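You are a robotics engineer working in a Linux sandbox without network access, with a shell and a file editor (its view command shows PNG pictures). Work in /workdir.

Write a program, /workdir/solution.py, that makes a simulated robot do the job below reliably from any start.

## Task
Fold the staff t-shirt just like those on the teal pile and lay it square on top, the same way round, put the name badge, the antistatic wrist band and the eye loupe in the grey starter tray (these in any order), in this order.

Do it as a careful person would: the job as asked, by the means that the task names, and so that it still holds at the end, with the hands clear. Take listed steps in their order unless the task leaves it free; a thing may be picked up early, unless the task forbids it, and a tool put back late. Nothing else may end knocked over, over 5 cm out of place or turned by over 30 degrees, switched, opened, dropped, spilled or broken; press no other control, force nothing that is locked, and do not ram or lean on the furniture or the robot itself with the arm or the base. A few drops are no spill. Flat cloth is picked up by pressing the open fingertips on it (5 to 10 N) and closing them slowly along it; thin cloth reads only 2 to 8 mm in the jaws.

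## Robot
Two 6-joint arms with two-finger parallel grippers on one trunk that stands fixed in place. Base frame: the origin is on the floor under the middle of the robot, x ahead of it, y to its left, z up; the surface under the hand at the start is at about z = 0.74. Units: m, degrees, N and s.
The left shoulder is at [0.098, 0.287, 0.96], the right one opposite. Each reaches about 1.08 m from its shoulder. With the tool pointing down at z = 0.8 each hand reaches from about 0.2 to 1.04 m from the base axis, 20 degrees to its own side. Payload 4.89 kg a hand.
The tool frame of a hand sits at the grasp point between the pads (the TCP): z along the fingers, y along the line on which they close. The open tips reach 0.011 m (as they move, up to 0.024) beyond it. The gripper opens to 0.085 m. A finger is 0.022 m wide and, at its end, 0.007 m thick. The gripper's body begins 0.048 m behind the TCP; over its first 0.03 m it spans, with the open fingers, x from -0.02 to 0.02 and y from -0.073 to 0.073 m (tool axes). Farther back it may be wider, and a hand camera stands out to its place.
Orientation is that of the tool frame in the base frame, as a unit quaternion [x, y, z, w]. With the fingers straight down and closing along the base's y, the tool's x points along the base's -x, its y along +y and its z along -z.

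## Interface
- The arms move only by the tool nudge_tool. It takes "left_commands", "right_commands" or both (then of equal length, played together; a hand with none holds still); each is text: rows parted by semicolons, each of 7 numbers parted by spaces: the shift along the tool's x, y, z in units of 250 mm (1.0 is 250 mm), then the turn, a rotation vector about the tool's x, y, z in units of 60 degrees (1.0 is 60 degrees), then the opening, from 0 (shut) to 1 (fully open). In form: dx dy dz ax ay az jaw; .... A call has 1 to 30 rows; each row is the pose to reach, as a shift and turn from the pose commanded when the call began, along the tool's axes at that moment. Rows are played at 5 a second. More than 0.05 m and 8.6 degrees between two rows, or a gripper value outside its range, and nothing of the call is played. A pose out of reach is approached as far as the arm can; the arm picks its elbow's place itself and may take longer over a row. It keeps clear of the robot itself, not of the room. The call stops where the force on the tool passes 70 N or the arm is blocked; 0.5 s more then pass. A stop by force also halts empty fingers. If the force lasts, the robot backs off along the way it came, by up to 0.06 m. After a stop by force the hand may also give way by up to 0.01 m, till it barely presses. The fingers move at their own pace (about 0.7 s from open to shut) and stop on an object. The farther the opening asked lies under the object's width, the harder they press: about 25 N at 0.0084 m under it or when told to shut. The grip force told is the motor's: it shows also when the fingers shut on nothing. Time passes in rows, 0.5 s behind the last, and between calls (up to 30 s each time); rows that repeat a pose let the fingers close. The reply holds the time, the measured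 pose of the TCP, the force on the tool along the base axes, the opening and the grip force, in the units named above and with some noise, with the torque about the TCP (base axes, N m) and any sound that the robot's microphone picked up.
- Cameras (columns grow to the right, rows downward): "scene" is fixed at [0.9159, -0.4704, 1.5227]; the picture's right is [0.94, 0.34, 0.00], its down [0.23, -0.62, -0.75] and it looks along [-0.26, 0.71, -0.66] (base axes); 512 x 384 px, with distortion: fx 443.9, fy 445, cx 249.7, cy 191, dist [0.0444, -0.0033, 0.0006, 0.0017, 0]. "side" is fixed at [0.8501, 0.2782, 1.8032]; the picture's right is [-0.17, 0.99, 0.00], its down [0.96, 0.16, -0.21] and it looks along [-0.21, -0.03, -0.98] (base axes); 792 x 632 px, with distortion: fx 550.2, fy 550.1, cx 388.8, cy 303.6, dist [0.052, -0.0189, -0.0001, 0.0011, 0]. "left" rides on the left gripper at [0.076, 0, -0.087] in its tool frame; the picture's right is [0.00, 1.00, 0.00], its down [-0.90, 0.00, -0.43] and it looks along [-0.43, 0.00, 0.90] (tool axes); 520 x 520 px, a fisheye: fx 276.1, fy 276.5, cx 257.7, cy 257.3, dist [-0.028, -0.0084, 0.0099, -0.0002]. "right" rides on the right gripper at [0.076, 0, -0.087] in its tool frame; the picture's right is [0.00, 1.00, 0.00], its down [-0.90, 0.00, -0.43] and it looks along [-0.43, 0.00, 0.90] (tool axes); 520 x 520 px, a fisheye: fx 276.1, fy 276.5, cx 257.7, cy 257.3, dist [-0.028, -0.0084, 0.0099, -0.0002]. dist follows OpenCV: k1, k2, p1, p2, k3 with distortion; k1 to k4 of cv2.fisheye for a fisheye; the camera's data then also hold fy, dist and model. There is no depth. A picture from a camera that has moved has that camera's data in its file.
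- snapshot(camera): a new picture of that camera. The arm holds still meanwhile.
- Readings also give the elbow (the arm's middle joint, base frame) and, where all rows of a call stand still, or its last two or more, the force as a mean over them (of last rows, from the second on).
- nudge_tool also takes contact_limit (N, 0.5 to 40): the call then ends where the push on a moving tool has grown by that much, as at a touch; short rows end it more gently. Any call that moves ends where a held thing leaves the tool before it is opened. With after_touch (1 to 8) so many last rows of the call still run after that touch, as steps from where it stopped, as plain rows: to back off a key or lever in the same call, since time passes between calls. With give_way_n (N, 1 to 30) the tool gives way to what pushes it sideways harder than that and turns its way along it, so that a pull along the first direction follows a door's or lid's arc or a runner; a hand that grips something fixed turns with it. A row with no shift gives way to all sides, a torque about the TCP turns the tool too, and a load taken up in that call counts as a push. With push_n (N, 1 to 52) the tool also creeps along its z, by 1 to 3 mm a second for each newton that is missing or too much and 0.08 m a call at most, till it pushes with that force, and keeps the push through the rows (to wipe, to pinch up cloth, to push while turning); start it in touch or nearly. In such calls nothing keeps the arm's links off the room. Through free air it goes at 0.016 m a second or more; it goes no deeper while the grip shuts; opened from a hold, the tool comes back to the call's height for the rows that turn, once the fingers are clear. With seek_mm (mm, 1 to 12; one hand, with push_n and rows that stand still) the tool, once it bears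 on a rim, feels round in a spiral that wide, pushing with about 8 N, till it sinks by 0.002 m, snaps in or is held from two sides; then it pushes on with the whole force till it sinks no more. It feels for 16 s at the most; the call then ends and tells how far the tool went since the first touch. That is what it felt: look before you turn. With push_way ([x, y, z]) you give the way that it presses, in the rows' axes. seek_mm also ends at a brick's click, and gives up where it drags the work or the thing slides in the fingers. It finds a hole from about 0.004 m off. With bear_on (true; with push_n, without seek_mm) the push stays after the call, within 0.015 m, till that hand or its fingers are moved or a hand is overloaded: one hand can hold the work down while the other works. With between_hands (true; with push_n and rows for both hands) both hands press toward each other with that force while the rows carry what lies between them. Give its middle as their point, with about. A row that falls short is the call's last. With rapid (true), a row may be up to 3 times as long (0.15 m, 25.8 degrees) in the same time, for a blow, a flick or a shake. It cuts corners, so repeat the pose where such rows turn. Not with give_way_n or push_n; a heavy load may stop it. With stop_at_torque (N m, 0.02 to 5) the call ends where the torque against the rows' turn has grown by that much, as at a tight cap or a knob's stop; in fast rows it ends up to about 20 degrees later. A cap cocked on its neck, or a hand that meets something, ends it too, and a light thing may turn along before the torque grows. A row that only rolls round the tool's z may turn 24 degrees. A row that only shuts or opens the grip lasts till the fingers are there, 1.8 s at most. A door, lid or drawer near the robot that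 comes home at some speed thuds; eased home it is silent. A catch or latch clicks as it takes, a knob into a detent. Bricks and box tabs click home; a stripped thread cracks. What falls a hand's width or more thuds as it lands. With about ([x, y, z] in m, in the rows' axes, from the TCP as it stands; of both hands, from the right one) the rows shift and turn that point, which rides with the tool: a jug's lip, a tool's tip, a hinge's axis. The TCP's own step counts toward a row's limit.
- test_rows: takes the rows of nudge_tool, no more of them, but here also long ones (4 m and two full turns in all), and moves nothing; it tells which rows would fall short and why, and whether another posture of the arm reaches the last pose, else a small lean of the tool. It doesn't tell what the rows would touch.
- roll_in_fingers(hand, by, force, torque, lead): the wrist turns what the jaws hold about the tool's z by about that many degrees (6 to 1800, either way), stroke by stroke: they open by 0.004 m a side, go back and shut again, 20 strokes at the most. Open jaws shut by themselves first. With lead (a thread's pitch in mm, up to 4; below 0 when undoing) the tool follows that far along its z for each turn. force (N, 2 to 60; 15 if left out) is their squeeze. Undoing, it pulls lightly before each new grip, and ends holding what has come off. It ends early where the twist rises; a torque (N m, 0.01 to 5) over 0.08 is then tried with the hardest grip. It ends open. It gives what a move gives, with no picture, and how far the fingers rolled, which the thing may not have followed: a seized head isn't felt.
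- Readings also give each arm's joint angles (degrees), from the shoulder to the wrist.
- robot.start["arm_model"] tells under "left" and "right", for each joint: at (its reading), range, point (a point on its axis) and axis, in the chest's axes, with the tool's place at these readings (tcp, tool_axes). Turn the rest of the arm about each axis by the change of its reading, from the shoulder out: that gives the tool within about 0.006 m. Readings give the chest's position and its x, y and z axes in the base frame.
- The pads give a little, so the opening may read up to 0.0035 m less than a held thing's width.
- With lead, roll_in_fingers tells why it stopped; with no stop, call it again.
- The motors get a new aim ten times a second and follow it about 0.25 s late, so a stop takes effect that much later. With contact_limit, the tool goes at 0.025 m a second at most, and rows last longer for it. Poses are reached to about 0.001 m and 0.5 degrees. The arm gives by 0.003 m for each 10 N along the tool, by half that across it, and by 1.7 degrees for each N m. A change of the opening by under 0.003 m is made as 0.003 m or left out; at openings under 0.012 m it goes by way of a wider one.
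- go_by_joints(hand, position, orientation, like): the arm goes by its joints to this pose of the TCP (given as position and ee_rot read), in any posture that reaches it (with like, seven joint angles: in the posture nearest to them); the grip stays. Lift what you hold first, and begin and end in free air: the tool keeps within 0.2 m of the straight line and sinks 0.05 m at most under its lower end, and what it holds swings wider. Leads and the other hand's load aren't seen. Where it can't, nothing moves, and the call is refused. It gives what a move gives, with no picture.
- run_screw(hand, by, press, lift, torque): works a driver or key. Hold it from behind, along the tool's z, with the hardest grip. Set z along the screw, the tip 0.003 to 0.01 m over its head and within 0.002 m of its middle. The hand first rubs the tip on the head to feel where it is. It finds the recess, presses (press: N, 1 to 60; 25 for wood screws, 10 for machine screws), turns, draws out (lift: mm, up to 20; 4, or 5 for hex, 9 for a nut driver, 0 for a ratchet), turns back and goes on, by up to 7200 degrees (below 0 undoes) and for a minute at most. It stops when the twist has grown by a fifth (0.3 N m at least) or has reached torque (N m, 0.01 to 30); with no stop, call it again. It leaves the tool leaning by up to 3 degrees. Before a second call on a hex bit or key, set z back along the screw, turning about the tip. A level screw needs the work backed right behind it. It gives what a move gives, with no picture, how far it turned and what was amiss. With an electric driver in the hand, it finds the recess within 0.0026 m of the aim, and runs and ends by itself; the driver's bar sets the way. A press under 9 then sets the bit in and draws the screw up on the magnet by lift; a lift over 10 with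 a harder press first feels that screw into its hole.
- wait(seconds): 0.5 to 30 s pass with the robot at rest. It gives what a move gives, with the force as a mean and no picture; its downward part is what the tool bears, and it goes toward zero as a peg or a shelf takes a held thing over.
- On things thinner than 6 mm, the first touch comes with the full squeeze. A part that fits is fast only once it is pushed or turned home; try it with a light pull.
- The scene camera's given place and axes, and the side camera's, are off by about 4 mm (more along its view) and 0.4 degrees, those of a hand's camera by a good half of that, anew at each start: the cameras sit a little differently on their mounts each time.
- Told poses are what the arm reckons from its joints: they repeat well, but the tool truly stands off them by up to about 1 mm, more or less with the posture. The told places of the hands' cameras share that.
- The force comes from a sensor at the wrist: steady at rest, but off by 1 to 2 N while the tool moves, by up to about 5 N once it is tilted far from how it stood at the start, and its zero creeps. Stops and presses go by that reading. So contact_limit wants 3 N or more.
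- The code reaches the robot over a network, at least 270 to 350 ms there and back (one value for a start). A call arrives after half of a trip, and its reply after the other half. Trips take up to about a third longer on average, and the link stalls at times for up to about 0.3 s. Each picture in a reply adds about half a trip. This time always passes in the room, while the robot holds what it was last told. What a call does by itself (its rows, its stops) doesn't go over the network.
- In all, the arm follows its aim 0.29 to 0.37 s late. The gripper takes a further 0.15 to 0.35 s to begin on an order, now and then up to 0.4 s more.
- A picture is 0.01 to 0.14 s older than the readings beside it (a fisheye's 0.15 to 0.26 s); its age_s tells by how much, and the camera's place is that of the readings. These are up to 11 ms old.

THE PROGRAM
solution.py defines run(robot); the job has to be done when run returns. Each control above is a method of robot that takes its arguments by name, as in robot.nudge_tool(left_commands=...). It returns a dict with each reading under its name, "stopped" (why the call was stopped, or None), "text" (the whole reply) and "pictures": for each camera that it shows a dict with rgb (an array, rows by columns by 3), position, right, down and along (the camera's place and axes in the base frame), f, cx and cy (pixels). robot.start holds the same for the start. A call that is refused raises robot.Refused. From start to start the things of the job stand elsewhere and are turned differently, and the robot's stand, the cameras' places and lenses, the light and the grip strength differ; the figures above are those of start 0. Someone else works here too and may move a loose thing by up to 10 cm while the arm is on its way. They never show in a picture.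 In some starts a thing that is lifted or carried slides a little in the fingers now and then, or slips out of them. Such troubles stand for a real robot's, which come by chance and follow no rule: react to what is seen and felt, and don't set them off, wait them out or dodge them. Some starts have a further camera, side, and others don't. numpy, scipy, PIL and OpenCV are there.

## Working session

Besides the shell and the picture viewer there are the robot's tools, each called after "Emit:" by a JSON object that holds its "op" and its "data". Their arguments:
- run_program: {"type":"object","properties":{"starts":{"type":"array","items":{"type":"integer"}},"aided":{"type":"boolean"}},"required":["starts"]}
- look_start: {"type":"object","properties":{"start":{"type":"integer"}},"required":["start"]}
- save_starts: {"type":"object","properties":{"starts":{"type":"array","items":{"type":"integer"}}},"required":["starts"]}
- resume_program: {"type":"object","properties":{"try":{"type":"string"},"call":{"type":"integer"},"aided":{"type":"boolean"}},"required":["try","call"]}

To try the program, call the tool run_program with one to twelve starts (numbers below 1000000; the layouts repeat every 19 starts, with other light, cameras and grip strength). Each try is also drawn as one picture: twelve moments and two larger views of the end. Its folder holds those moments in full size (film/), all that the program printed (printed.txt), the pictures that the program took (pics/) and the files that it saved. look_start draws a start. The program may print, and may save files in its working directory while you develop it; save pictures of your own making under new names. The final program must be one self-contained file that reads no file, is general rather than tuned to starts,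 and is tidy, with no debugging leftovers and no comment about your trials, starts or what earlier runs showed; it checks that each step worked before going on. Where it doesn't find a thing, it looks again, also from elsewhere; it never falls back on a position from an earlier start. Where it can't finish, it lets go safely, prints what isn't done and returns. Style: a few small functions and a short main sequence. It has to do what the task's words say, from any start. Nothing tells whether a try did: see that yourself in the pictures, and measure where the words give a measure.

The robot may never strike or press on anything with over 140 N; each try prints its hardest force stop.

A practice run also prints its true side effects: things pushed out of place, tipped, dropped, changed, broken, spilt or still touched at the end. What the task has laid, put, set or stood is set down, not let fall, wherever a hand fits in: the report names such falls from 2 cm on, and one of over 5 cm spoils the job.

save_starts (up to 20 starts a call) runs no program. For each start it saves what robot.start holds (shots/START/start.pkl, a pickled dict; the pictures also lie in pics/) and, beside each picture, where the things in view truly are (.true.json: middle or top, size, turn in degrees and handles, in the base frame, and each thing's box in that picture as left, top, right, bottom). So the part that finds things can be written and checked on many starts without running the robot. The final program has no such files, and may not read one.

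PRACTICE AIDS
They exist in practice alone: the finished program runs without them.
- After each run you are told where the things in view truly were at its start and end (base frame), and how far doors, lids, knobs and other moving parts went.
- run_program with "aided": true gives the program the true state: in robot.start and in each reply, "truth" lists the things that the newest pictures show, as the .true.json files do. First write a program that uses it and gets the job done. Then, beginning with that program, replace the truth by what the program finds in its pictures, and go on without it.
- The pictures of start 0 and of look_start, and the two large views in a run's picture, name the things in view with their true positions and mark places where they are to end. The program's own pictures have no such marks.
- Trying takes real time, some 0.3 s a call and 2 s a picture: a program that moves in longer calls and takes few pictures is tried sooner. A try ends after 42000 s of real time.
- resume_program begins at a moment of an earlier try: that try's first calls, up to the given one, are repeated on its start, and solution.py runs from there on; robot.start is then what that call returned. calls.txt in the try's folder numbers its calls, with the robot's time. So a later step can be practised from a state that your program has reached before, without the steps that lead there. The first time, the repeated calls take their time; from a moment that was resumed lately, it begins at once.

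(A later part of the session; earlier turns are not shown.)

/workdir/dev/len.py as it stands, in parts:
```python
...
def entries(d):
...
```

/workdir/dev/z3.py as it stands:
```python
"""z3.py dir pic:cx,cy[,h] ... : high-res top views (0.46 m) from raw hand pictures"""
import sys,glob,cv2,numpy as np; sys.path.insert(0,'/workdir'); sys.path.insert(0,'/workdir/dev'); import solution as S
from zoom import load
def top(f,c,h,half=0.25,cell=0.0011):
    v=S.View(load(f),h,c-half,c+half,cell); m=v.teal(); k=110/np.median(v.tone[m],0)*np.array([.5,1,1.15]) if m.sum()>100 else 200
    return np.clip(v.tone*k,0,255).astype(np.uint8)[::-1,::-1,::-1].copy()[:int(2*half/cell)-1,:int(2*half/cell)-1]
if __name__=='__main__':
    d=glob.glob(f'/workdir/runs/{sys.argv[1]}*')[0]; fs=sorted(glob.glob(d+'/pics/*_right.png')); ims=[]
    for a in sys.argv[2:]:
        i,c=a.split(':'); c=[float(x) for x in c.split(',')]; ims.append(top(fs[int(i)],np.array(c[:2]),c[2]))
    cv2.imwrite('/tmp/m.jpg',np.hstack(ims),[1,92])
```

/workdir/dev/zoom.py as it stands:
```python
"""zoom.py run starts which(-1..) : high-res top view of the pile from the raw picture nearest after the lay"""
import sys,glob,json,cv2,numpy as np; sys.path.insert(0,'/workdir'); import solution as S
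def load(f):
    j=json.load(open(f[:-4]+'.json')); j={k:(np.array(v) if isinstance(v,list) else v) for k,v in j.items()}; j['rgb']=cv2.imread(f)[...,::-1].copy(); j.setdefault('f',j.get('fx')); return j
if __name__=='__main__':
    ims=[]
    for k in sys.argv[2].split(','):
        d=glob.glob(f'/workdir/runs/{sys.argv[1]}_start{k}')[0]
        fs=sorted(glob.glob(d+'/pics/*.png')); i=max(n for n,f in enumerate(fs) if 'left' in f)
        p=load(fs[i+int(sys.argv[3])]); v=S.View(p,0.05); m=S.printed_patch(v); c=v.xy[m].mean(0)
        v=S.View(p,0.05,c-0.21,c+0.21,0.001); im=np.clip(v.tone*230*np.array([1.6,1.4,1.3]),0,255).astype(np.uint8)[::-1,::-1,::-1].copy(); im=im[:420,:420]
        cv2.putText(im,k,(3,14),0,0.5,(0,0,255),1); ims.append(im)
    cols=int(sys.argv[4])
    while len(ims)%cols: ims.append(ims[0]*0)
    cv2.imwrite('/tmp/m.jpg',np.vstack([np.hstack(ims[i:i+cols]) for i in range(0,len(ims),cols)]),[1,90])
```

View /tmp/m.jpg

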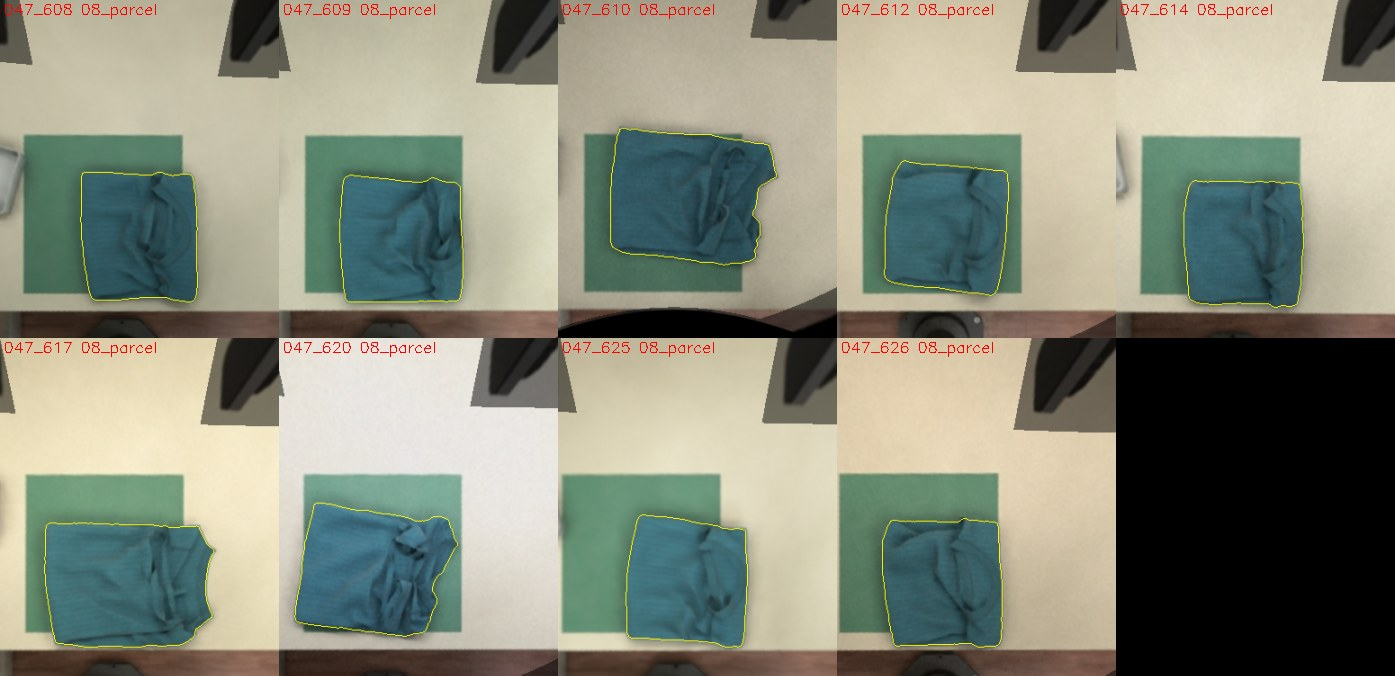

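```bash
cd /workdir; cat > dev/hang.py <<'E'
import sys,glob,cv2,json,numpy as np; sys.path.insert(0,'/workdir/dev')
from len import entries
ims=[]
for k in sys.argv[2:]:
    d=glob.glob(f'/workdir/runs/{sys.argv[1]}_start{k}')[0]
    n=[int(l.split()[0]) for l in open(d+'/calls.txt') if 'snapshot' in l]
    fs=sorted(glob.glob(d+'/pics/*_scene.png'))
    E=entries(d); P=[i for i,e in enumerate(E) if e['tag']=='past'][-1]
    for e in E[P-6:P+1]:
        print(k,e['t'],'push' if e['push'] else '    ','L',e['l'].tolist(),'R',e['r'].tolist(),e['w'],'hem',e['own'][:2].tolist(),'top',e['top'])
    ims.append([f for f in fs])
    print(fs[-4:])
E
python3 dev/hang.py 047 608 609 614 625 626 | cut -c1-220
```

```text
608 271.6      L [0.479, -0.221, 0.782] R [0.716, -0.218, 0.782] (42.9, 43.2) hem [[0.574, -0.203, 0.781], [0.666, -0.198, 0.766]] top 0.798
608 280.6 push L [0.479, -0.221, 0.78] R [0.716, -0.219, 0.78] (7.5, 7.5) hem [[0.572, -0.207, 0.78], [0.667, -0.201, 0.764]] top 0.798
608 284.7      L [0.476, -0.066, 1.092] R [0.712, -0.069, 1.092] (6.9, 3.9) hem [[0.569, -0.046, 1.062], [0.418, -0.014, 0.744]] top 1.097
608 291.2      L [0.522, -0.296, 1.096] R [0.525, -0.538, 1.097] (6.3, 3.6) hem [[0.545, -0.39, 1.059], [0.578, -0.203, 0.744]] top 1.099
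608 297.4      L [0.732, -0.296, 0.823] R [0.736, -0.538, 0.823] (6.3, 3.6) hem [[0.769, -0.389, 0.814], [0.625, -0.216, 0.742]] top 0.834
608 300.8      L [0.715, -0.277, 0.906] R [0.736, -0.538, 0.913] (42.3, 42.3) hem [[0.803, -0.391, 0.759], [0.625, -0.216, 0.742]] top 0.831
608 306.1      L [0.448, 0.299, 1.103] R [0.576, -0.418, 1.143] (42.3, 85.2) hem [[0.803, -0.391, 0.759], [0.625, -0.216, 0.742]] top 0.831
['/workdir/runs/047_start608/pics/000_scene.png', '/workdir/runs/047_start608/pics/105_scene.png', '/workdir/runs/047_start608/pics/107_scene.png']
609 277.5      L [0.479, -0.193, 0.782] R [0.697, -0.185, 0.783] (42.8, 42.3) hem [[0.565, -0.182, 0.779], [0.64, -0.182, 0.763]] top 0.798
609 287.2 push L [0.48, -0.193, 0.774] R [0.697, -0.185, 0.779] (6.0, 3.9) hem [[0.564, -0.186, 0.775], [0.639, -0.188, 0.761]] top 0.799
609 291.6      L [0.481, -0.03, 1.11] R [0.704, -0.046, 1.113] (3.2, 3.9) hem [[0.591, -0.026, 0.742], [0.694, 0.046, 0.752]] top 1.115
609 298.2      L [0.529, -0.281, 1.115] R [0.525, -0.504, 1.114] (3.2, 3.7) hem [[0.595, -0.154, 0.742], [0.702, -0.143, 0.753]] top 1.118
609 304.8      L [0.758, -0.286, 0.82] R [0.759, -0.512, 0.823] (3.2, 3.7) hem [[0.595, -0.155, 0.742], [0.703, -0.143, 0.753]] top 0.836
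609 307.9      L [0.738, -0.266, 0.904] R [0.759, -0.512, 0.913] (42.1, 42.8) hem [[0.595, -0.155, 0.742], [0.703, -0.143, 0.753]] top 0.836
609 313.5      L [0.451, 0.3, 1.106] R [0.604, -0.397, 1.145] (42.1, 84.9) hem [[0.595, -0.155, 0.742], [0.703, -0.143, 0.753]] top 0.836
['/workdir/runs/047_start609/pics/000_scene.png', '/workdir/runs/047_start609/pics/104_scene.png', '/workdir/runs/047_start609/pics/106_scene.png']
614 271.2      L [0.518, -0.194, 0.782] R [0.746, -0.198, 0.783] (42.4, 42.8) hem [[0.612, -0.17, 0.788], [0.689, -0.195, 0.764]] top 0.797
614 280.2 push L [0.518, -0.194, 0.776] R [0.746, -0.198, 0.779] (7.2, 6.8) hem [[0.613, -0.177, 0.786], [0.69, -0.2, 0.761]] top 0.802
614 284.3      L [0.515, -0.042, 1.099] R [0.748, -0.046, 1.1] (2.5, 3.2) hem [[0.641, 0.001, 0.769], [0.793, 0.094, 0.745]] top 1.092
614 290.7      L [0.535, -0.278, 1.103] R [0.536, -0.512, 1.103] (2.5, 3.2) hem [[0.613, -0.208, 0.742], [0.74, -0.152, 0.753]] top 1.095
614 296.8      L [0.755, -0.28, 0.821] R [0.757, -0.516, 0.823] (2.1, 3.2) hem [[0.613, -0.208, 0.742], [0.74, -0.154, 0.752]] top 0.83
614 299.7      L [0.738, -0.261, 0.906] R [0.757, -0.516, 0.912] (42.0, 43.1) hem [[0.613, -0.208, 0.742], [0.74, -0.154, 0.752]] top 0.827
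614 305.1      L [0.451, 0.3, 1.105] R [0.6, -0.398, 1.144] (42.0, 85.1) hem [[0.613, -0.208, 0.742], [0.74, -0.154, 0.752]] top 0.827
['/workdir/runs/047_start614/pics/000_scene.png', '/workdir/runs/047_start614/pics/103_scene.png', '/workdir/runs/047_start614/pics/105_scene.png']
625 269.5      L [0.461, -0.198, 0.783] R [0.679, -0.205, 0.782] (42.8, 42.5) hem [[0.505, -0.189, 0.766], [0.618, -0.183, 0.771]] top 0.796
625 278.5 push L [0.461, -0.198, 0.777] R [0.679, -0.204, 0.779] (6.5, 4.3) hem [[0.505, -0.192, 0.762], [0.617, -0.188, 0.77]] top 0.792
625 282.8      L [0.475, -0.034, 1.108] R [0.694, -0.064, 1.108] (4.3, 2.0) hem [[0.577, 0.106, 0.752], [0.616, 0.038, 0.744]] top 1.105
625 289.0      L [0.514, -0.3, 1.111] R [0.524, -0.523, 1.112] (4.3, 2.0) hem [[0.577, -0.072, 0.754], [0.678, -0.152, 0.747]] top 1.11
625 295.0      L [0.741, -0.294, 0.822] R [0.75, -0.518, 0.823] (4.3, 2.0) hem [[0.576, -0.073, 0.754], [0.68, -0.155, 0.747]] top 0.831
625 297.9      L [0.723, -0.276, 0.907] R [0.75, -0.518, 0.911] (41.9, 41.9) hem [[0.576, -0.073, 0.754], [0.68, -0.155, 0.747]] top 0.83
625 303.3      L [0.449, 0.299, 1.106] R [0.588, -0.412, 1.144] (42.5, 85.1) hem [[0.576, -0.073, 0.754], [0.68, -0.155, 0.747]] top 0.83
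['/workdir/runs/047_start625/pics/000_scene.png', '/workdir/runs/047_start625/pics/104_scene.png', '/workdir/runs/047_start625/pics/106_scene.png']
626 256.6      L [0.413, -0.152, 0.783] R [0.647, -0.142, 0.783] (42.3, 43.2) hem [[0.512, -0.108, 0.785], [0.601, -0.136, 0.749]] top 0.793
626 266.0 push L [0.413, -0.153, 0.775] R [0.648, -0.143, 0.778] (7.7, 6.5) hem [[0.51, -0.116, 0.785], [0.601, -0.14, 0.749]] top 0.793
626 270.1      L [0.409, 0.008, 1.098] R [0.642, 0.006, 1.099] (6.5, 5.3) hem [[0.728, 0.072, 0.742], [0.589, -0.005, 1.05]] top 1.095
626 276.2      L [0.546, -0.238, 1.102] R [0.557, -0.476, 1.103] (5.6, 4.8) hem [[0.757, -0.328, 0.781], [0.549, -0.42, 1.052]] top 1.097
626 282.3      L [0.766, -0.234, 0.822] R [0.779, -0.469, 0.824] (6.0, 4.8) hem [[0.757, -0.328, 0.781], [0.794, -0.406, 0.793]] top 0.829
626 285.3      L [0.753, -0.222, 0.909] R [0.778, -0.469, 0.913] (42.8, 42.8) hem [[0.757, -0.328, 0.781], [0.803, -0.407, 0.788]] top 0.828
626 290.7      L [0.449, 0.3, 1.103] R [0.614, -0.36, 1.145] (42.8, 85.2) hem [[0.757, -0.328, 0.781], [0.803, -0.407, 0.789]] top 0.828
['/workdir/runs/047_start626/pics/000_scene.png', '/workdir/runs/047_start626/pics/100_scene.png', '/workdir/runs/047_start626/pics/102_scene.png']
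```

```bash
cd /workdir; python3 - <<'E'
import glob,cv2,numpy as np
rows=[[],[]]
for k in (608,609,614,626):
    fs=sorted(glob.glob(f'runs/047_start{k}/pics/*_scene.png'))[-2:]
    for i,f in enumerate(fs):
        im=cv2.imread(f); im=cv2.resize(im,None,fx=0.8,fy=0.8,interpolation=cv2.INTER_AREA); cv2.putText(im,str(k),(3,14),0,0.5,(0,0,255),1); rows[i].append(cv2.resize(im,(410,308)))
cv2.imwrite('/tmp/m.jpg',np.vstack([np.hstack(r) for r in rows]),[1,88])
E
```

```text
(no output)
```

View /tmp/m.jpg

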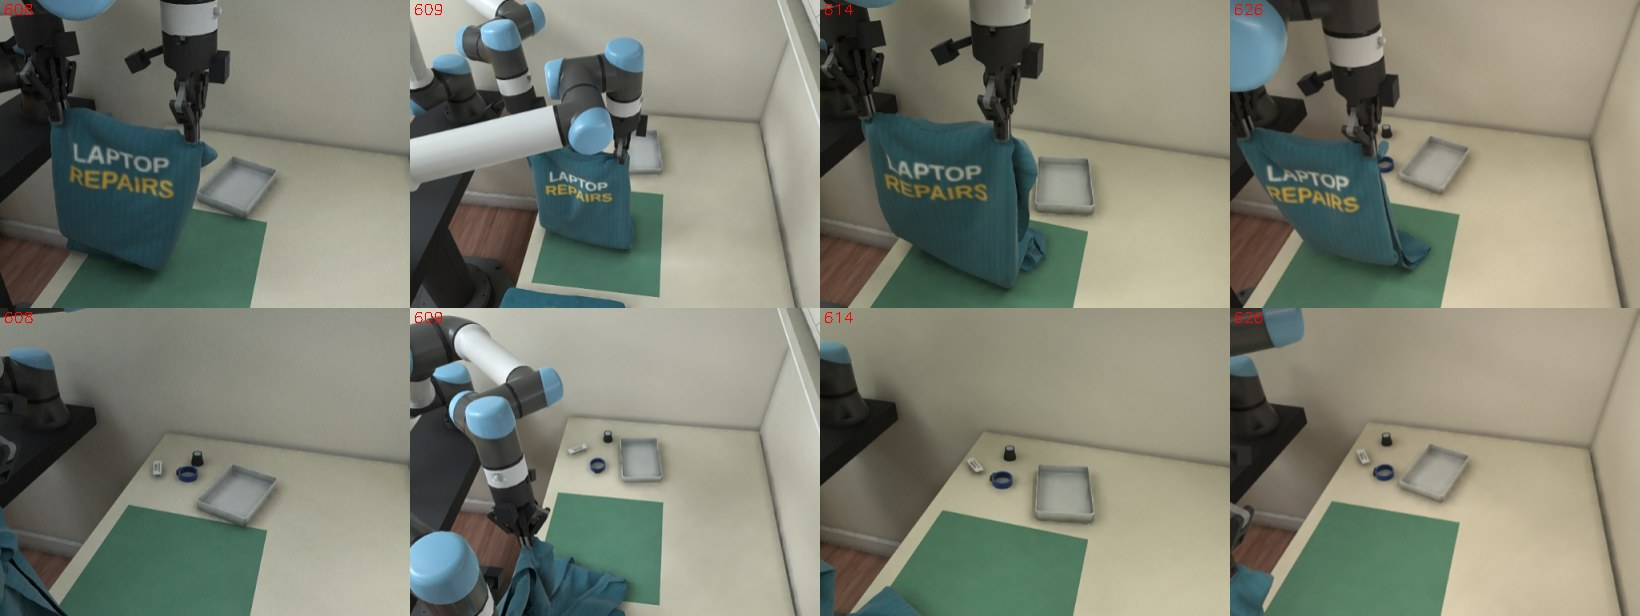

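```bash
cd /workdir; ls runs/047_start626; grep -v "^        own" runs/047_start626/trace.txt | sed -n '/PILE home/,$p' | cut -c1-210 | head -60
```

```text
calls.txt
film
film.png
pics
printed.txt
solution.py
trace.txt
v01_heap.png
v02_trail.png
v03_diagonal.png
v04_corner.png
v05_flat.png
v06_strip.png
v07_double.png
v08_parcel.png
v09_past.png
v10_laid.png
v11_home.png
# PILE home [0.597, -0.546] -175.936 [0.283, 0.354] 0.039
   t=336.7/10151 l[0.65, 0.26, 1.064] f[-0.9, -0.5, -0.4] w85.2 r[0.613, -0.546, 1.144] f[-0.1, 0.0, -0.4] w85.2  
# tray False 0.864 [0.676, 0.364] 76
# name badge False 0.883 [0.44, 0.39] 126
# wrist band False 0.59 [0.529, 0.335] 90
# eye loupe False 0.886 [0.486, 0.488] 90
   t=342.4/10160 l[0.441, 0.388, 0.886] f[-0.1, -0.6, 0.0] w85.2 r[0.613, -0.545, 1.144] f[0.8, 0.1, 0.3] w85.2  
# name badge False 0.905 [0.44, 0.391] 126
   t=345.3/10165 l[0.441, 0.39, 0.807] f[-0.8, -0.3, -0.4] w50.3 r[0.613, -0.546, 1.144] f[0.4, -0.2, 0.3] w85.2  
   t=348.1/10168 l[0.441, 0.39, 0.766] f[-0.8, -0.4, 0.1] w50.3 r[0.613, -0.545, 1.144] f[0.6, 0.1, 0.1] w85.2 {'contact_limit': 6} 
   t=350.6/10170 l[0.441, 0.39, 0.766] f[-0.5, -0.3, -0.2] w12.4 r[0.613, -0.545, 1.144] f[0.2, -0.1, -0.1] w85.2  
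   t=353.5/10173 l[0.445, 0.383, 0.856] f[-0.4, -0.5, -0.3] w37.2 r[0.613, -0.545, 1.144] f[-0.3, 0.1, -0.3] w85.2  
   t=356.4/10176 l[0.65, 0.26, 1.064] f[-0.8, -0.4, -0.7] w85.2 r[0.613, -0.546, 1.144] f[-0.1, -0.2, -0.1] w85.2  
# tray False 0.86 [0.676, 0.366] 76
# name badge False 0.859 [0.454, 0.46] 126
# wrist band False 0.606 [0.529, 0.335] 90
# eye loupe False 0.891 [0.486, 0.488] 90
   t=363.3/10186 l[0.529, 0.334, 0.887] f[-0.6, -0.9, -0.1] w85.2 r[0.613, -0.545, 1.144] f[-0.5, -0.3, 0.4] w85.2  
# wrist band False 0.713 [0.529, 0.338] 90
   t=365.6/10189 l[0.529, 0.338, 0.806] f[-0.4, -0.7, 0.1] w81.9 r[0.613, -0.546, 1.144] f[-0.1, -0.3, 0.0] w85.2  
   t=368.1/10191 l[0.529, 0.337, 0.766] f[-0.6, -0.5, -0.1] w81.9 r[0.613, -0.545, 1.144] f[0.0, -0.3, 0.0] w85.2 {'contact_limit': 6} 
   t=370.9/10196 l[0.529, 0.337, 0.767] f[-0.9, -0.3, 1.0] w61.5 r[0.613, -0.546, 1.144] f[-0.3, -0.4, 0.0] w85.2  
   t=374.2/10202 l[0.692, 0.373, 0.811] f[-1.0, -0.6, -0.8] w61.5 r[0.613, -0.545, 1.144] f[-0.7, 0.3, -0.1] w85.2  
   t=377.7/10208 l[0.692, 0.374, 0.77] f[-0.3, -0.4, 0.6] w61.5 r[0.613, -0.546, 1.144] f[-0.6, -0.3, -0.5] w85.2 {'contact_limit': 3.5} stopped in row 12 (left hand): the force on the tool changed by as much a
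   t=380.4/10211 l[0.691, 0.37, 0.86] f[-0.5, -0.4, -0.6] w68.3 r[0.613, -0.545, 1.144] f[-0.4, -0.1, -0.9] w85.2  
   t=384.6/10215 l[0.651, 0.261, 1.064] f[-0.3, -0.2, -0.5] w85.2 r[0.613, -0.546, 1.144] f[0.1, -0.5, -0.9] w85.2  
# tray False 0.809 [0.676, 0.364] 76
# name badge False 0.848 [0.454, 0.46] 126
# wrist band False 0.0 [0.69, 0.174] 90
# wrist band True 0.677 [0.692, 0.37] 90
# eye loupe False 0.894 [0.485, 0.488] 90
   t=391.6/10225 l[0.486, 0.472, 0.885] f[-0.7, -0.9, -0.4] w85.2 r[0.613, -0.545, 1.144] f[-0.2, -0.1, -0.8] w85.2  
# eye loupe False 0.902 [0.486, 0.489] 90
   t=393.9/10228 l[0.486, 0.484, 0.809] f[-0.6, -0.7, -0.5] w63.2 r[0.613, -0.546, 1.144] f[0.2, 0.6, -0.3] w85.2  
   t=396.5/10231 l[0.486, 0.484, 0.776] f[-0.7, -0.8, 1.1] w63.2 r[0.613, -0.546, 1.144] f[0.1, 0.3, -0.7] w85.2 {'contact_limit': 6} stopped in row 9 (left hand): the force on the tool changed by as much as wa
   t=399.5/10234 l[0.485, 0.451, 0.859] f[-0.5, -0.4, -1.3] w76.3 r[0.613, -0.545, 1.144] f[0.2, -0.1, -0.4] w85.2  
   t=403.2/10237 l[0.65, 0.26, 1.065] f[-1.0, -0.2, -0.5] w85.2 r[0.613, -0.546, 1.144] f[0.6, -0.6, -0.4] w85.2  
# tray False 0.81 [0.676, 0.366] 76
# name badge False 0.873 [0.454, 0.46] 124
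# wrist band False 0.0 [0.692, 0.174] 90
# wrist band True 0.7 [0.692, 0.37] 90
# eye loupe False 0.899 [0.485, 0.489] 90
   t=409.2/10247 l[0.463, 0.446, 0.887] f[-1.0, -0.5, -0.1] w85.2 r[0.613, -0.545, 1.144] f[0.1, -0.6, -0.5] w85.2  
# name badge False 0.901 [0.455, 0.461] 124
   t=412.1/10251 l[0.46, 0.454, 0.808] f[-1.5, -0.6, 0.1] w50.3 r[0.613, -0.545, 1.144] f[-0.1, -0.2, -0.1] w85.2  
   t=413.9/10253 l[0.46, 0.454, 0.794] f[-1.1, -0.5, -0.6] w50.3 r[0.613, -0.545, 1.144] f[-0.1, -1.0, 0.0] w85.2 {'contact_limit': 6} stopped in row 5 (left hand): the force on the tool changed by as much as w
```

```bash
cd /workdir; for k in 608 614; do echo == $k; grep -v "^        own" runs/047_start$k/trace.txt | sed -n '/PILE home/,$p' | cut -c1-200 | sed 's/ r\[.*w[0-9.]* / /' | head -19; done
```

```text
== 608
# PILE home [0.667, -0.623] 179.333 [0.282, 0.354] 0.039
   t=374.5/10468 l[0.702, 0.26, 1.064] f[-0.3, 0.9, 0.0] w85.2  
# tray False 0.803 [0.738, 0.252] 74
# name badge False 0.865 [0.488, 0.312] 110
# wrist band False 0.623 [0.582, 0.311] 90
# eye loupe False 0.906 [0.587, 0.388] 90
   t=380.8/10477 l[0.488, 0.311, 0.887] f[-0.5, 0.1, -0.2] w85.2  
# name badge False 0.9 [0.485, 0.313] 110
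   t=383.6/10481 l[0.484, 0.314, 0.806] f[-0.4, 0.3, 0.2] w50.4  
   t=386.1/10483 l[0.485, 0.313, 0.766] f[-0.8, -0.2, -0.1] w50.4 {'contact_limit': 6} 
   t=388.5/10485 l[0.485, 0.313, 0.766] f[-0.6, -0.1, -0.1] w12.3  
   t=391.2/10488 l[0.485, 0.313, 0.856] f[-0.4, 0.4, -0.4] w37.2  
   t=394.4/10492 l[0.702, 0.26, 1.064] f[-1.0, 1.5, -0.2] w85.2  
# tray False 0.794 [0.738, 0.252] 74
# name badge False 0.868 [0.49, 0.369] 110
# wrist band False 0.617 [0.582, 0.311] 90
# eye loupe False 0.905 [0.587, 0.388] 90
   t=401.0/10501 l[0.583, 0.31, 0.885] f[-0.1, 0.9, -0.6] w85.2  
# wrist band False 0.736 [0.578, 0.315] 90
== 614
# PILE home [0.702, -0.634] 182.0 [0.28, 0.352] 0.038
   t=393.9/10819 l[0.748, 0.261, 1.064] f[-0.7, 1.0, 0.5] w85.1  
# tray False 0.814 [0.798, 0.288] 102
# name badge False 0.9 [0.533, 0.339] 136
# wrist band False 0.569 [0.629, 0.298] 90
# eye loupe False 0.89 [0.611, 0.422] 90
   t=399.7/10827 l[0.533, 0.34, 0.886] f[0.1, 0.7, 0.2] w85.1  
# name badge False 0.897 [0.533, 0.338] 136
   t=402.5/10831 l[0.533, 0.338, 0.806] f[-0.5, 0.5, 0.2] w50.0  
   t=405.1/10833 l[0.533, 0.338, 0.766] f[-0.4, 0.6, 1.2] w50.0 {'contact_limit': 6} 
   t=407.4/10835 l[0.533, 0.338, 0.766] f[-0.5, 0.4, 1.3] w12.0  
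   t=410.2/10838 l[0.532, 0.338, 0.856] f[0.2, 0.5, 0.0] w37.2  
   t=413.2/10840 l[0.748, 0.26, 1.065] f[-0.7, 0.9, 0.6] w85.1  
# tray False 0.81 [0.796, 0.288] 102
# name badge False 0.881 [0.525, 0.277] 136
# wrist band False 0.566 [0.628, 0.298] 90
# eye loupe False 0.886 [0.611, 0.422] 90
   t=419.9/10849 l[0.629, 0.298, 0.886] f[-0.4, 0.1, 0.5] w85.1  
# wrist band False 0.706 [0.628, 0.297] 90
```

```bash
cd /workdir; python3 - <<'E'
import glob,cv2,numpy as np
X0=[.425,.425,.225,.425,.325,.475,.475,.475,.475,.425,.425,.325,.525,.225,.475,.225,.425,.425,.375]
ims=[]
for k,t in ((621,'corner'),(621,'flat'),(623,'flat'),(623,'strip'),(620,'strip'),(620,'double'),(608,'flat'),(612,'double')):
    f=glob.glob(f'runs/047_start{k}/v*_{t}.png')[-1]; im=cv2.imread(f); r=int((1.35-X0[k%19]-0.7)/0.002); im=im[r:r+375,int((0.62-0.38)/0.002):int((0.62+0.6)/0.002)]
    im=cv2.resize(im,None,fx=0.8,fy=0.8,interpolation=cv2.INTER_AREA); cv2.putText(im,f'{k} {t}',(3,14),0,0.5,(0,0,255),1); ims.append(im)
cv2.imwrite('/tmp/m.jpg',np.vstack([np.hstack(ims[:4]),np.hstack(ims[4:])]),[1,88])
E
echo 623; grep -v "^        own" runs/047_start623/trace.txt | awk '/t=/{split($1,a,"[=/]"); if(a[2]>178&&a[2]<222)print}' | cut -c1-190; grep bench runs/047_start623/trace.txt; echo 620; grep -v "^        own" runs/047_start620/trace.txt | awk '/t=/{split($1,a,"[=/]"); if(a[2]>188&&a[2]<218)print}' | cut -c1-150;  echo 616; grep -v "^        own" runs/047_start616/trace.txt | awk '/t=/{split($1,a,"[=/]"); if(a[2]>108&&a[2]<150)print}' | cut -c1-170
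```

```text
623
   t=178.1/5231 l[0.387, 0.094, 0.775] f[0.2, 0.0, 0.7] w42.7 r[0.604, 0.108, 0.785] f[-4.0, 2.0, 23.8] w45.1  
   t=186.4/5553 l[0.388, 0.094, 0.77] f[-0.2, -0.6, 6.6] w7.3 r[0.604, 0.106, 0.788] f[-1.2, 1.3, 6.5] w0.0 {'push_n': 7, 'push_way': [0.005, -0.011, 0.9999]} 
   t=188.4/5621 l[0.388, 0.094, 0.77] f[0.0, -0.7, 6.4] w7.3 r[0.603, 0.1, 0.782] f[-2.4, 3.6, 22.9] w57.0  
   t=191.3/5728 l[0.388, 0.094, 0.77] f[-0.4, -0.9, 6.6] w7.3 r[0.603, 0.098, 0.788] f[0.1, 2.5, 6.8] w0.0 {'push_n': 7, 'push_way': [0.0081, -0.034, 0.9994]} 
   t=194.7/5864 l[0.388, 0.094, 0.77] f[0.0, -0.6, 6.1] w7.3 r[0.602, 0.097, 0.876] f[-0.2, 0.6, 0.7] w33.9  
   t=201.0/6136 l[0.476, -0.014, 1.534] f[-1.4, -2.9, 0.6] w5.6 r[0.503, -0.45, 1.105] f[-0.2, 0.4, 0.7] w33.9  
   t=205.4/6354 l[0.494, -0.097, 0.845] f[0.9, 0.0, 2.2] w5.6 r[0.503, -0.45, 1.105] f[-0.5, 0.3, 0.8] w33.9  
   t=208.3/6549 l[0.493, -0.096, 0.934] f[0.3, 0.0, -0.2] w34.3 r[0.503, -0.45, 1.105] f[-0.4, 0.1, 0.6] w33.9  
   t=212.1/6626 l[0.449, 0.3, 1.103] f[0.7, 0.0, 0.0] w34.3 r[0.527, -0.201, 1.223] f[-0.1, 0.4, 0.6] w85.1  
   t=219.5/6638 l[0.449, 0.3, 1.103] f[0.7, 0.3, 0.1] w34.3 r[0.444, -0.822, 0.76] f[-0.2, -0.2, 1.2] w85.1  
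   t=221.3/6642 l[0.449, 0.3, 1.103] f[0.5, 0.3, 0.3] w34.3 r[0.445, -0.766, 0.765] f[-2.0, -3.9, 9.1] w85.8  
# bench 0.24 0.123 [0.446, -0.609] [0.282, 0.352] 0.036 lack 0.144
620
   t=190.7/6036 l[0.599, 0.196, 0.768] f[0.9, -0.5, 7.0] w6.4 r[0.798, 0.186, 0.771] f[0.6, 0.2, 1.0] w42.8 {'push_n': 7, 'push_way': [0.004, -0.004, 
   t=198.5/6496 l[0.599, 0.196, 0.768] f[1.5, -0.3, 6.7] w6.0 r[0.799, 0.187, 0.771] f[-0.9, 0.0, 7.1] w7.1 {'push_n': 7, 'push_way': [0.4049, -0.005,
   t=201.7/6665 l[0.59, 0.198, 1.074] f[1.5, -0.8, -0.5] w3.6 r[0.791, 0.19, 1.076] f[-0.3, -0.3, 0.0] w6.4  
   t=206.6/6903 l[0.602, -0.143, 0.787] f[0.3, -0.7, 0.3] w3.6 r[0.801, -0.152, 0.79] f[-0.5, 0.6, 1.2] w6.4  
   t=210.2/7074 l[0.584, -0.185, 0.871] f[0.7, -1.3, 0.0] w42.8 r[0.801, -0.212, 0.879] f[-0.1, -0.3, -0.3] w42.4  
   t=216.1/7107 l[0.451, 0.3, 1.105] f[0.5, -0.1, 0.2] w42.8 r[0.73, -0.099, 1.185] f[-0.1, -0.2, 0.2] w85.3  
616
   t=111.6/3229 l[0.911, 0.119, 1.342] f[1.4, -6.5, 0.5] w4.3 r[0.908, -0.465, 1.268] f[-2.6, 1.2, -1.4] w4.1  
   t=115.7/3370 l[0.911, 0.117, 1.341] f[2.1, -9.7, 0.1] w4.3 r[0.909, -0.541, 1.258] f[-2.3, 4.7, -1.0] w4.1 {'contact_limit': 3.5} 
   t=122.7/3665 l[0.542, 0.117, 0.835] f[0.4, -3.0, 0.9] w4.3 r[0.524, -0.514, 0.776] f[-1.8, 1.5, -0.6] w4.1  
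   t=124.7/3756 l[0.623, 0.104, 0.779] f[0.4, -0.1, 0.1] w4.3 r[0.524, -0.516, 0.776] f[-1.4, 1.8, 0.3] w4.1  
   t=127.9/3900 l[0.659, 0.105, 0.868] f[0.3, -0.8, -0.4] w34.3 r[0.524, -0.516, 0.776] f[-1.8, 1.8, 0.4] w4.1  
   t=130.8/4035 l[0.559, 0.094, 0.774] f[-0.2, -0.2, 1.3] w42.5 r[0.524, -0.516, 0.776] f[-1.7, 1.4, 0.0] w4.1  
   t=143.0/4559 l[0.56, 0.094, 0.768] f[0.9, -0.4, 6.3] w5.5 r[0.524, -0.516, 0.776] f[-1.9, 1.3, 0.1] w4.1 {'push_n': 7, 'push_way': [-0.0057, 0.0028, 1.0]} 
   t=145.0/4639 l[0.62, 0.1, 0.877] f[-0.1, -1.9, 0.4] w0.0 r[0.607, -0.518, 0.882] f[-2.3, 1.3, -0.8] w4.1  stopped in row 5 (left hand): the held thing left the tool; t
   t=148.0/4748 l[0.605, 0.108, 0.965] f[0.4, -2.1, 1.4] w34.1 r[0.607, -0.518, 0.883] f[-2.1, 1.3, -0.5] w4.1  
```

View /tmp/m.jpg

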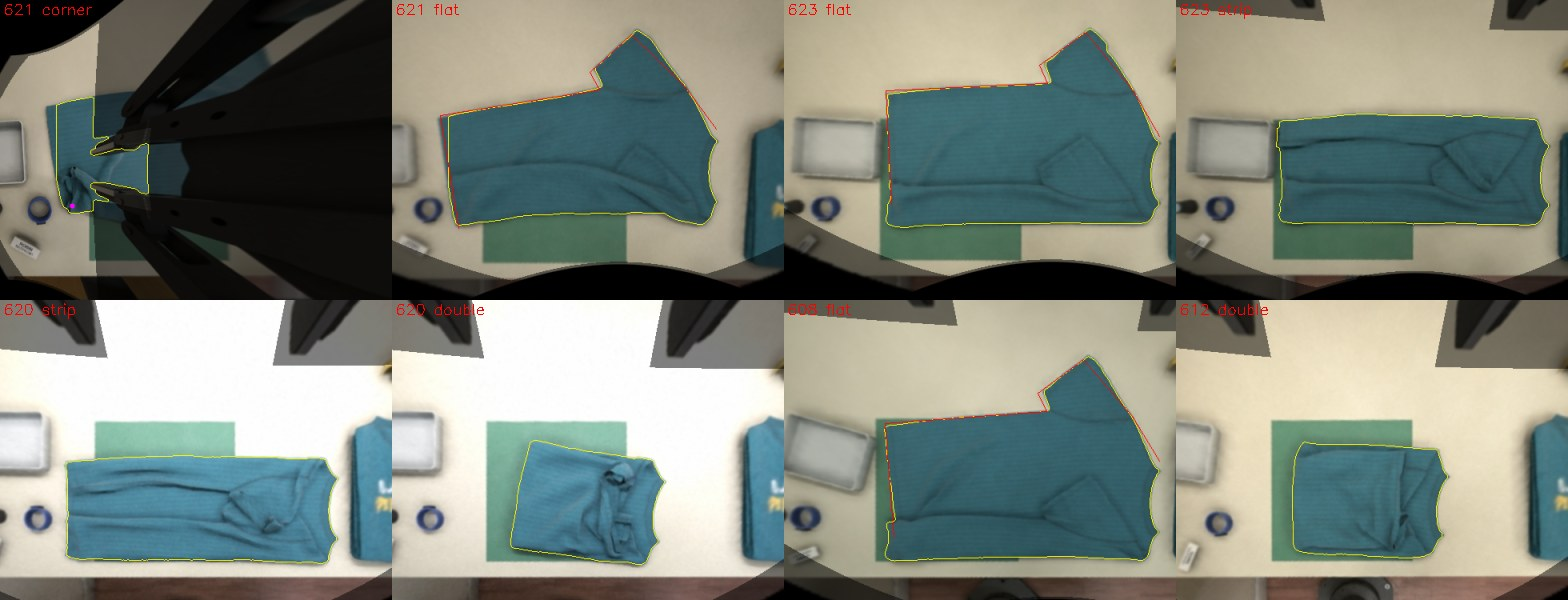

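```bash
cd /workdir; grep -l "70 N\|passed\|force on the tool pass" runs/042_start*/printed.txt; for f in $(grep -l "70 N\|passed\|force on the tool pass" runs/042_start*/printed.txt); do d=$(dirname $f); grep -v "^        own" $d/trace.txt | grep -B3 -A1 "stopped.*\(70 N\|pass\)" | cut -c1-260; grep bench $d/trace.txt; done; python3 dev/z4.py 042 past 532 574 577 583; python3 - <<'E'
import cv2,numpy as np,glob
a=cv2.imread('/tmp/m.jpg')
b=cv2.imread(glob.glob('/workdir/runs/047_start623/v*_home.png')[0])[300:625,560:810]; c=cv2.imread(glob.glob('/workdir/runs/047_start623/pics/000_scene.png')[0])
fs=sorted(glob.glob('/workdir/runs/047_start623/pics/*_right.png')); e=cv2.imread(fs[3])
row=np.hstack([cv2.resize(x,(int(x.shape[1]*400/x.shape[0]),400)) for x in (b,c,e)]); W=max(a.shape[1],row.shape[1])
pad=lambda x:np.pad(x,((0,0),(0,W-x.shape[1]),(0,0)))
cv2.imwrite('/tmp/m.jpg',np.vstack([pad(a[:356]),pad(row)]),[1,85])
E
```

```text
runs/042_start532/printed.txt
   t=318.8/9472 l[0.402, -0.29, 0.891] f[2.2, 0.1, -0.2] w42.5 r[0.366, -0.551, 0.91] f[-0.4, 0.0, -0.4] w42.9  
   t=324.1/9477 l[0.448, 0.299, 1.104] f[0.9, -0.2, -1.1] w42.5 r[0.551, -0.433, 1.144] f[-0.6, 0.3, -0.5] w85.1  
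# PILE laid [0.534, -0.432] 182.0 [0.28, 0.352] 0.038
   t=330.6/9600 l[0.448, 0.299, 1.105] f[0.1, -0.5, -1.5] w42.5 r[0.389, -0.43, 0.773] f[0.1, 0.3, 1.1] w86.9  stopped in row 22 (right hand): the force on the tool passed its limit at 76 N (the readings are from after the stop); t
   t=335.8/9757 l[0.448, 0.299, 1.104] f[-0.4, 0.2, -1.8] w42.5 r[0.474, -0.432, 0.757] f[-2.4, -0.4, 1.7] w85.1  
# bench 0.432 0.127 [0.652, -0.635] [0.28, 0.352] 0.038 lack 0.098
```

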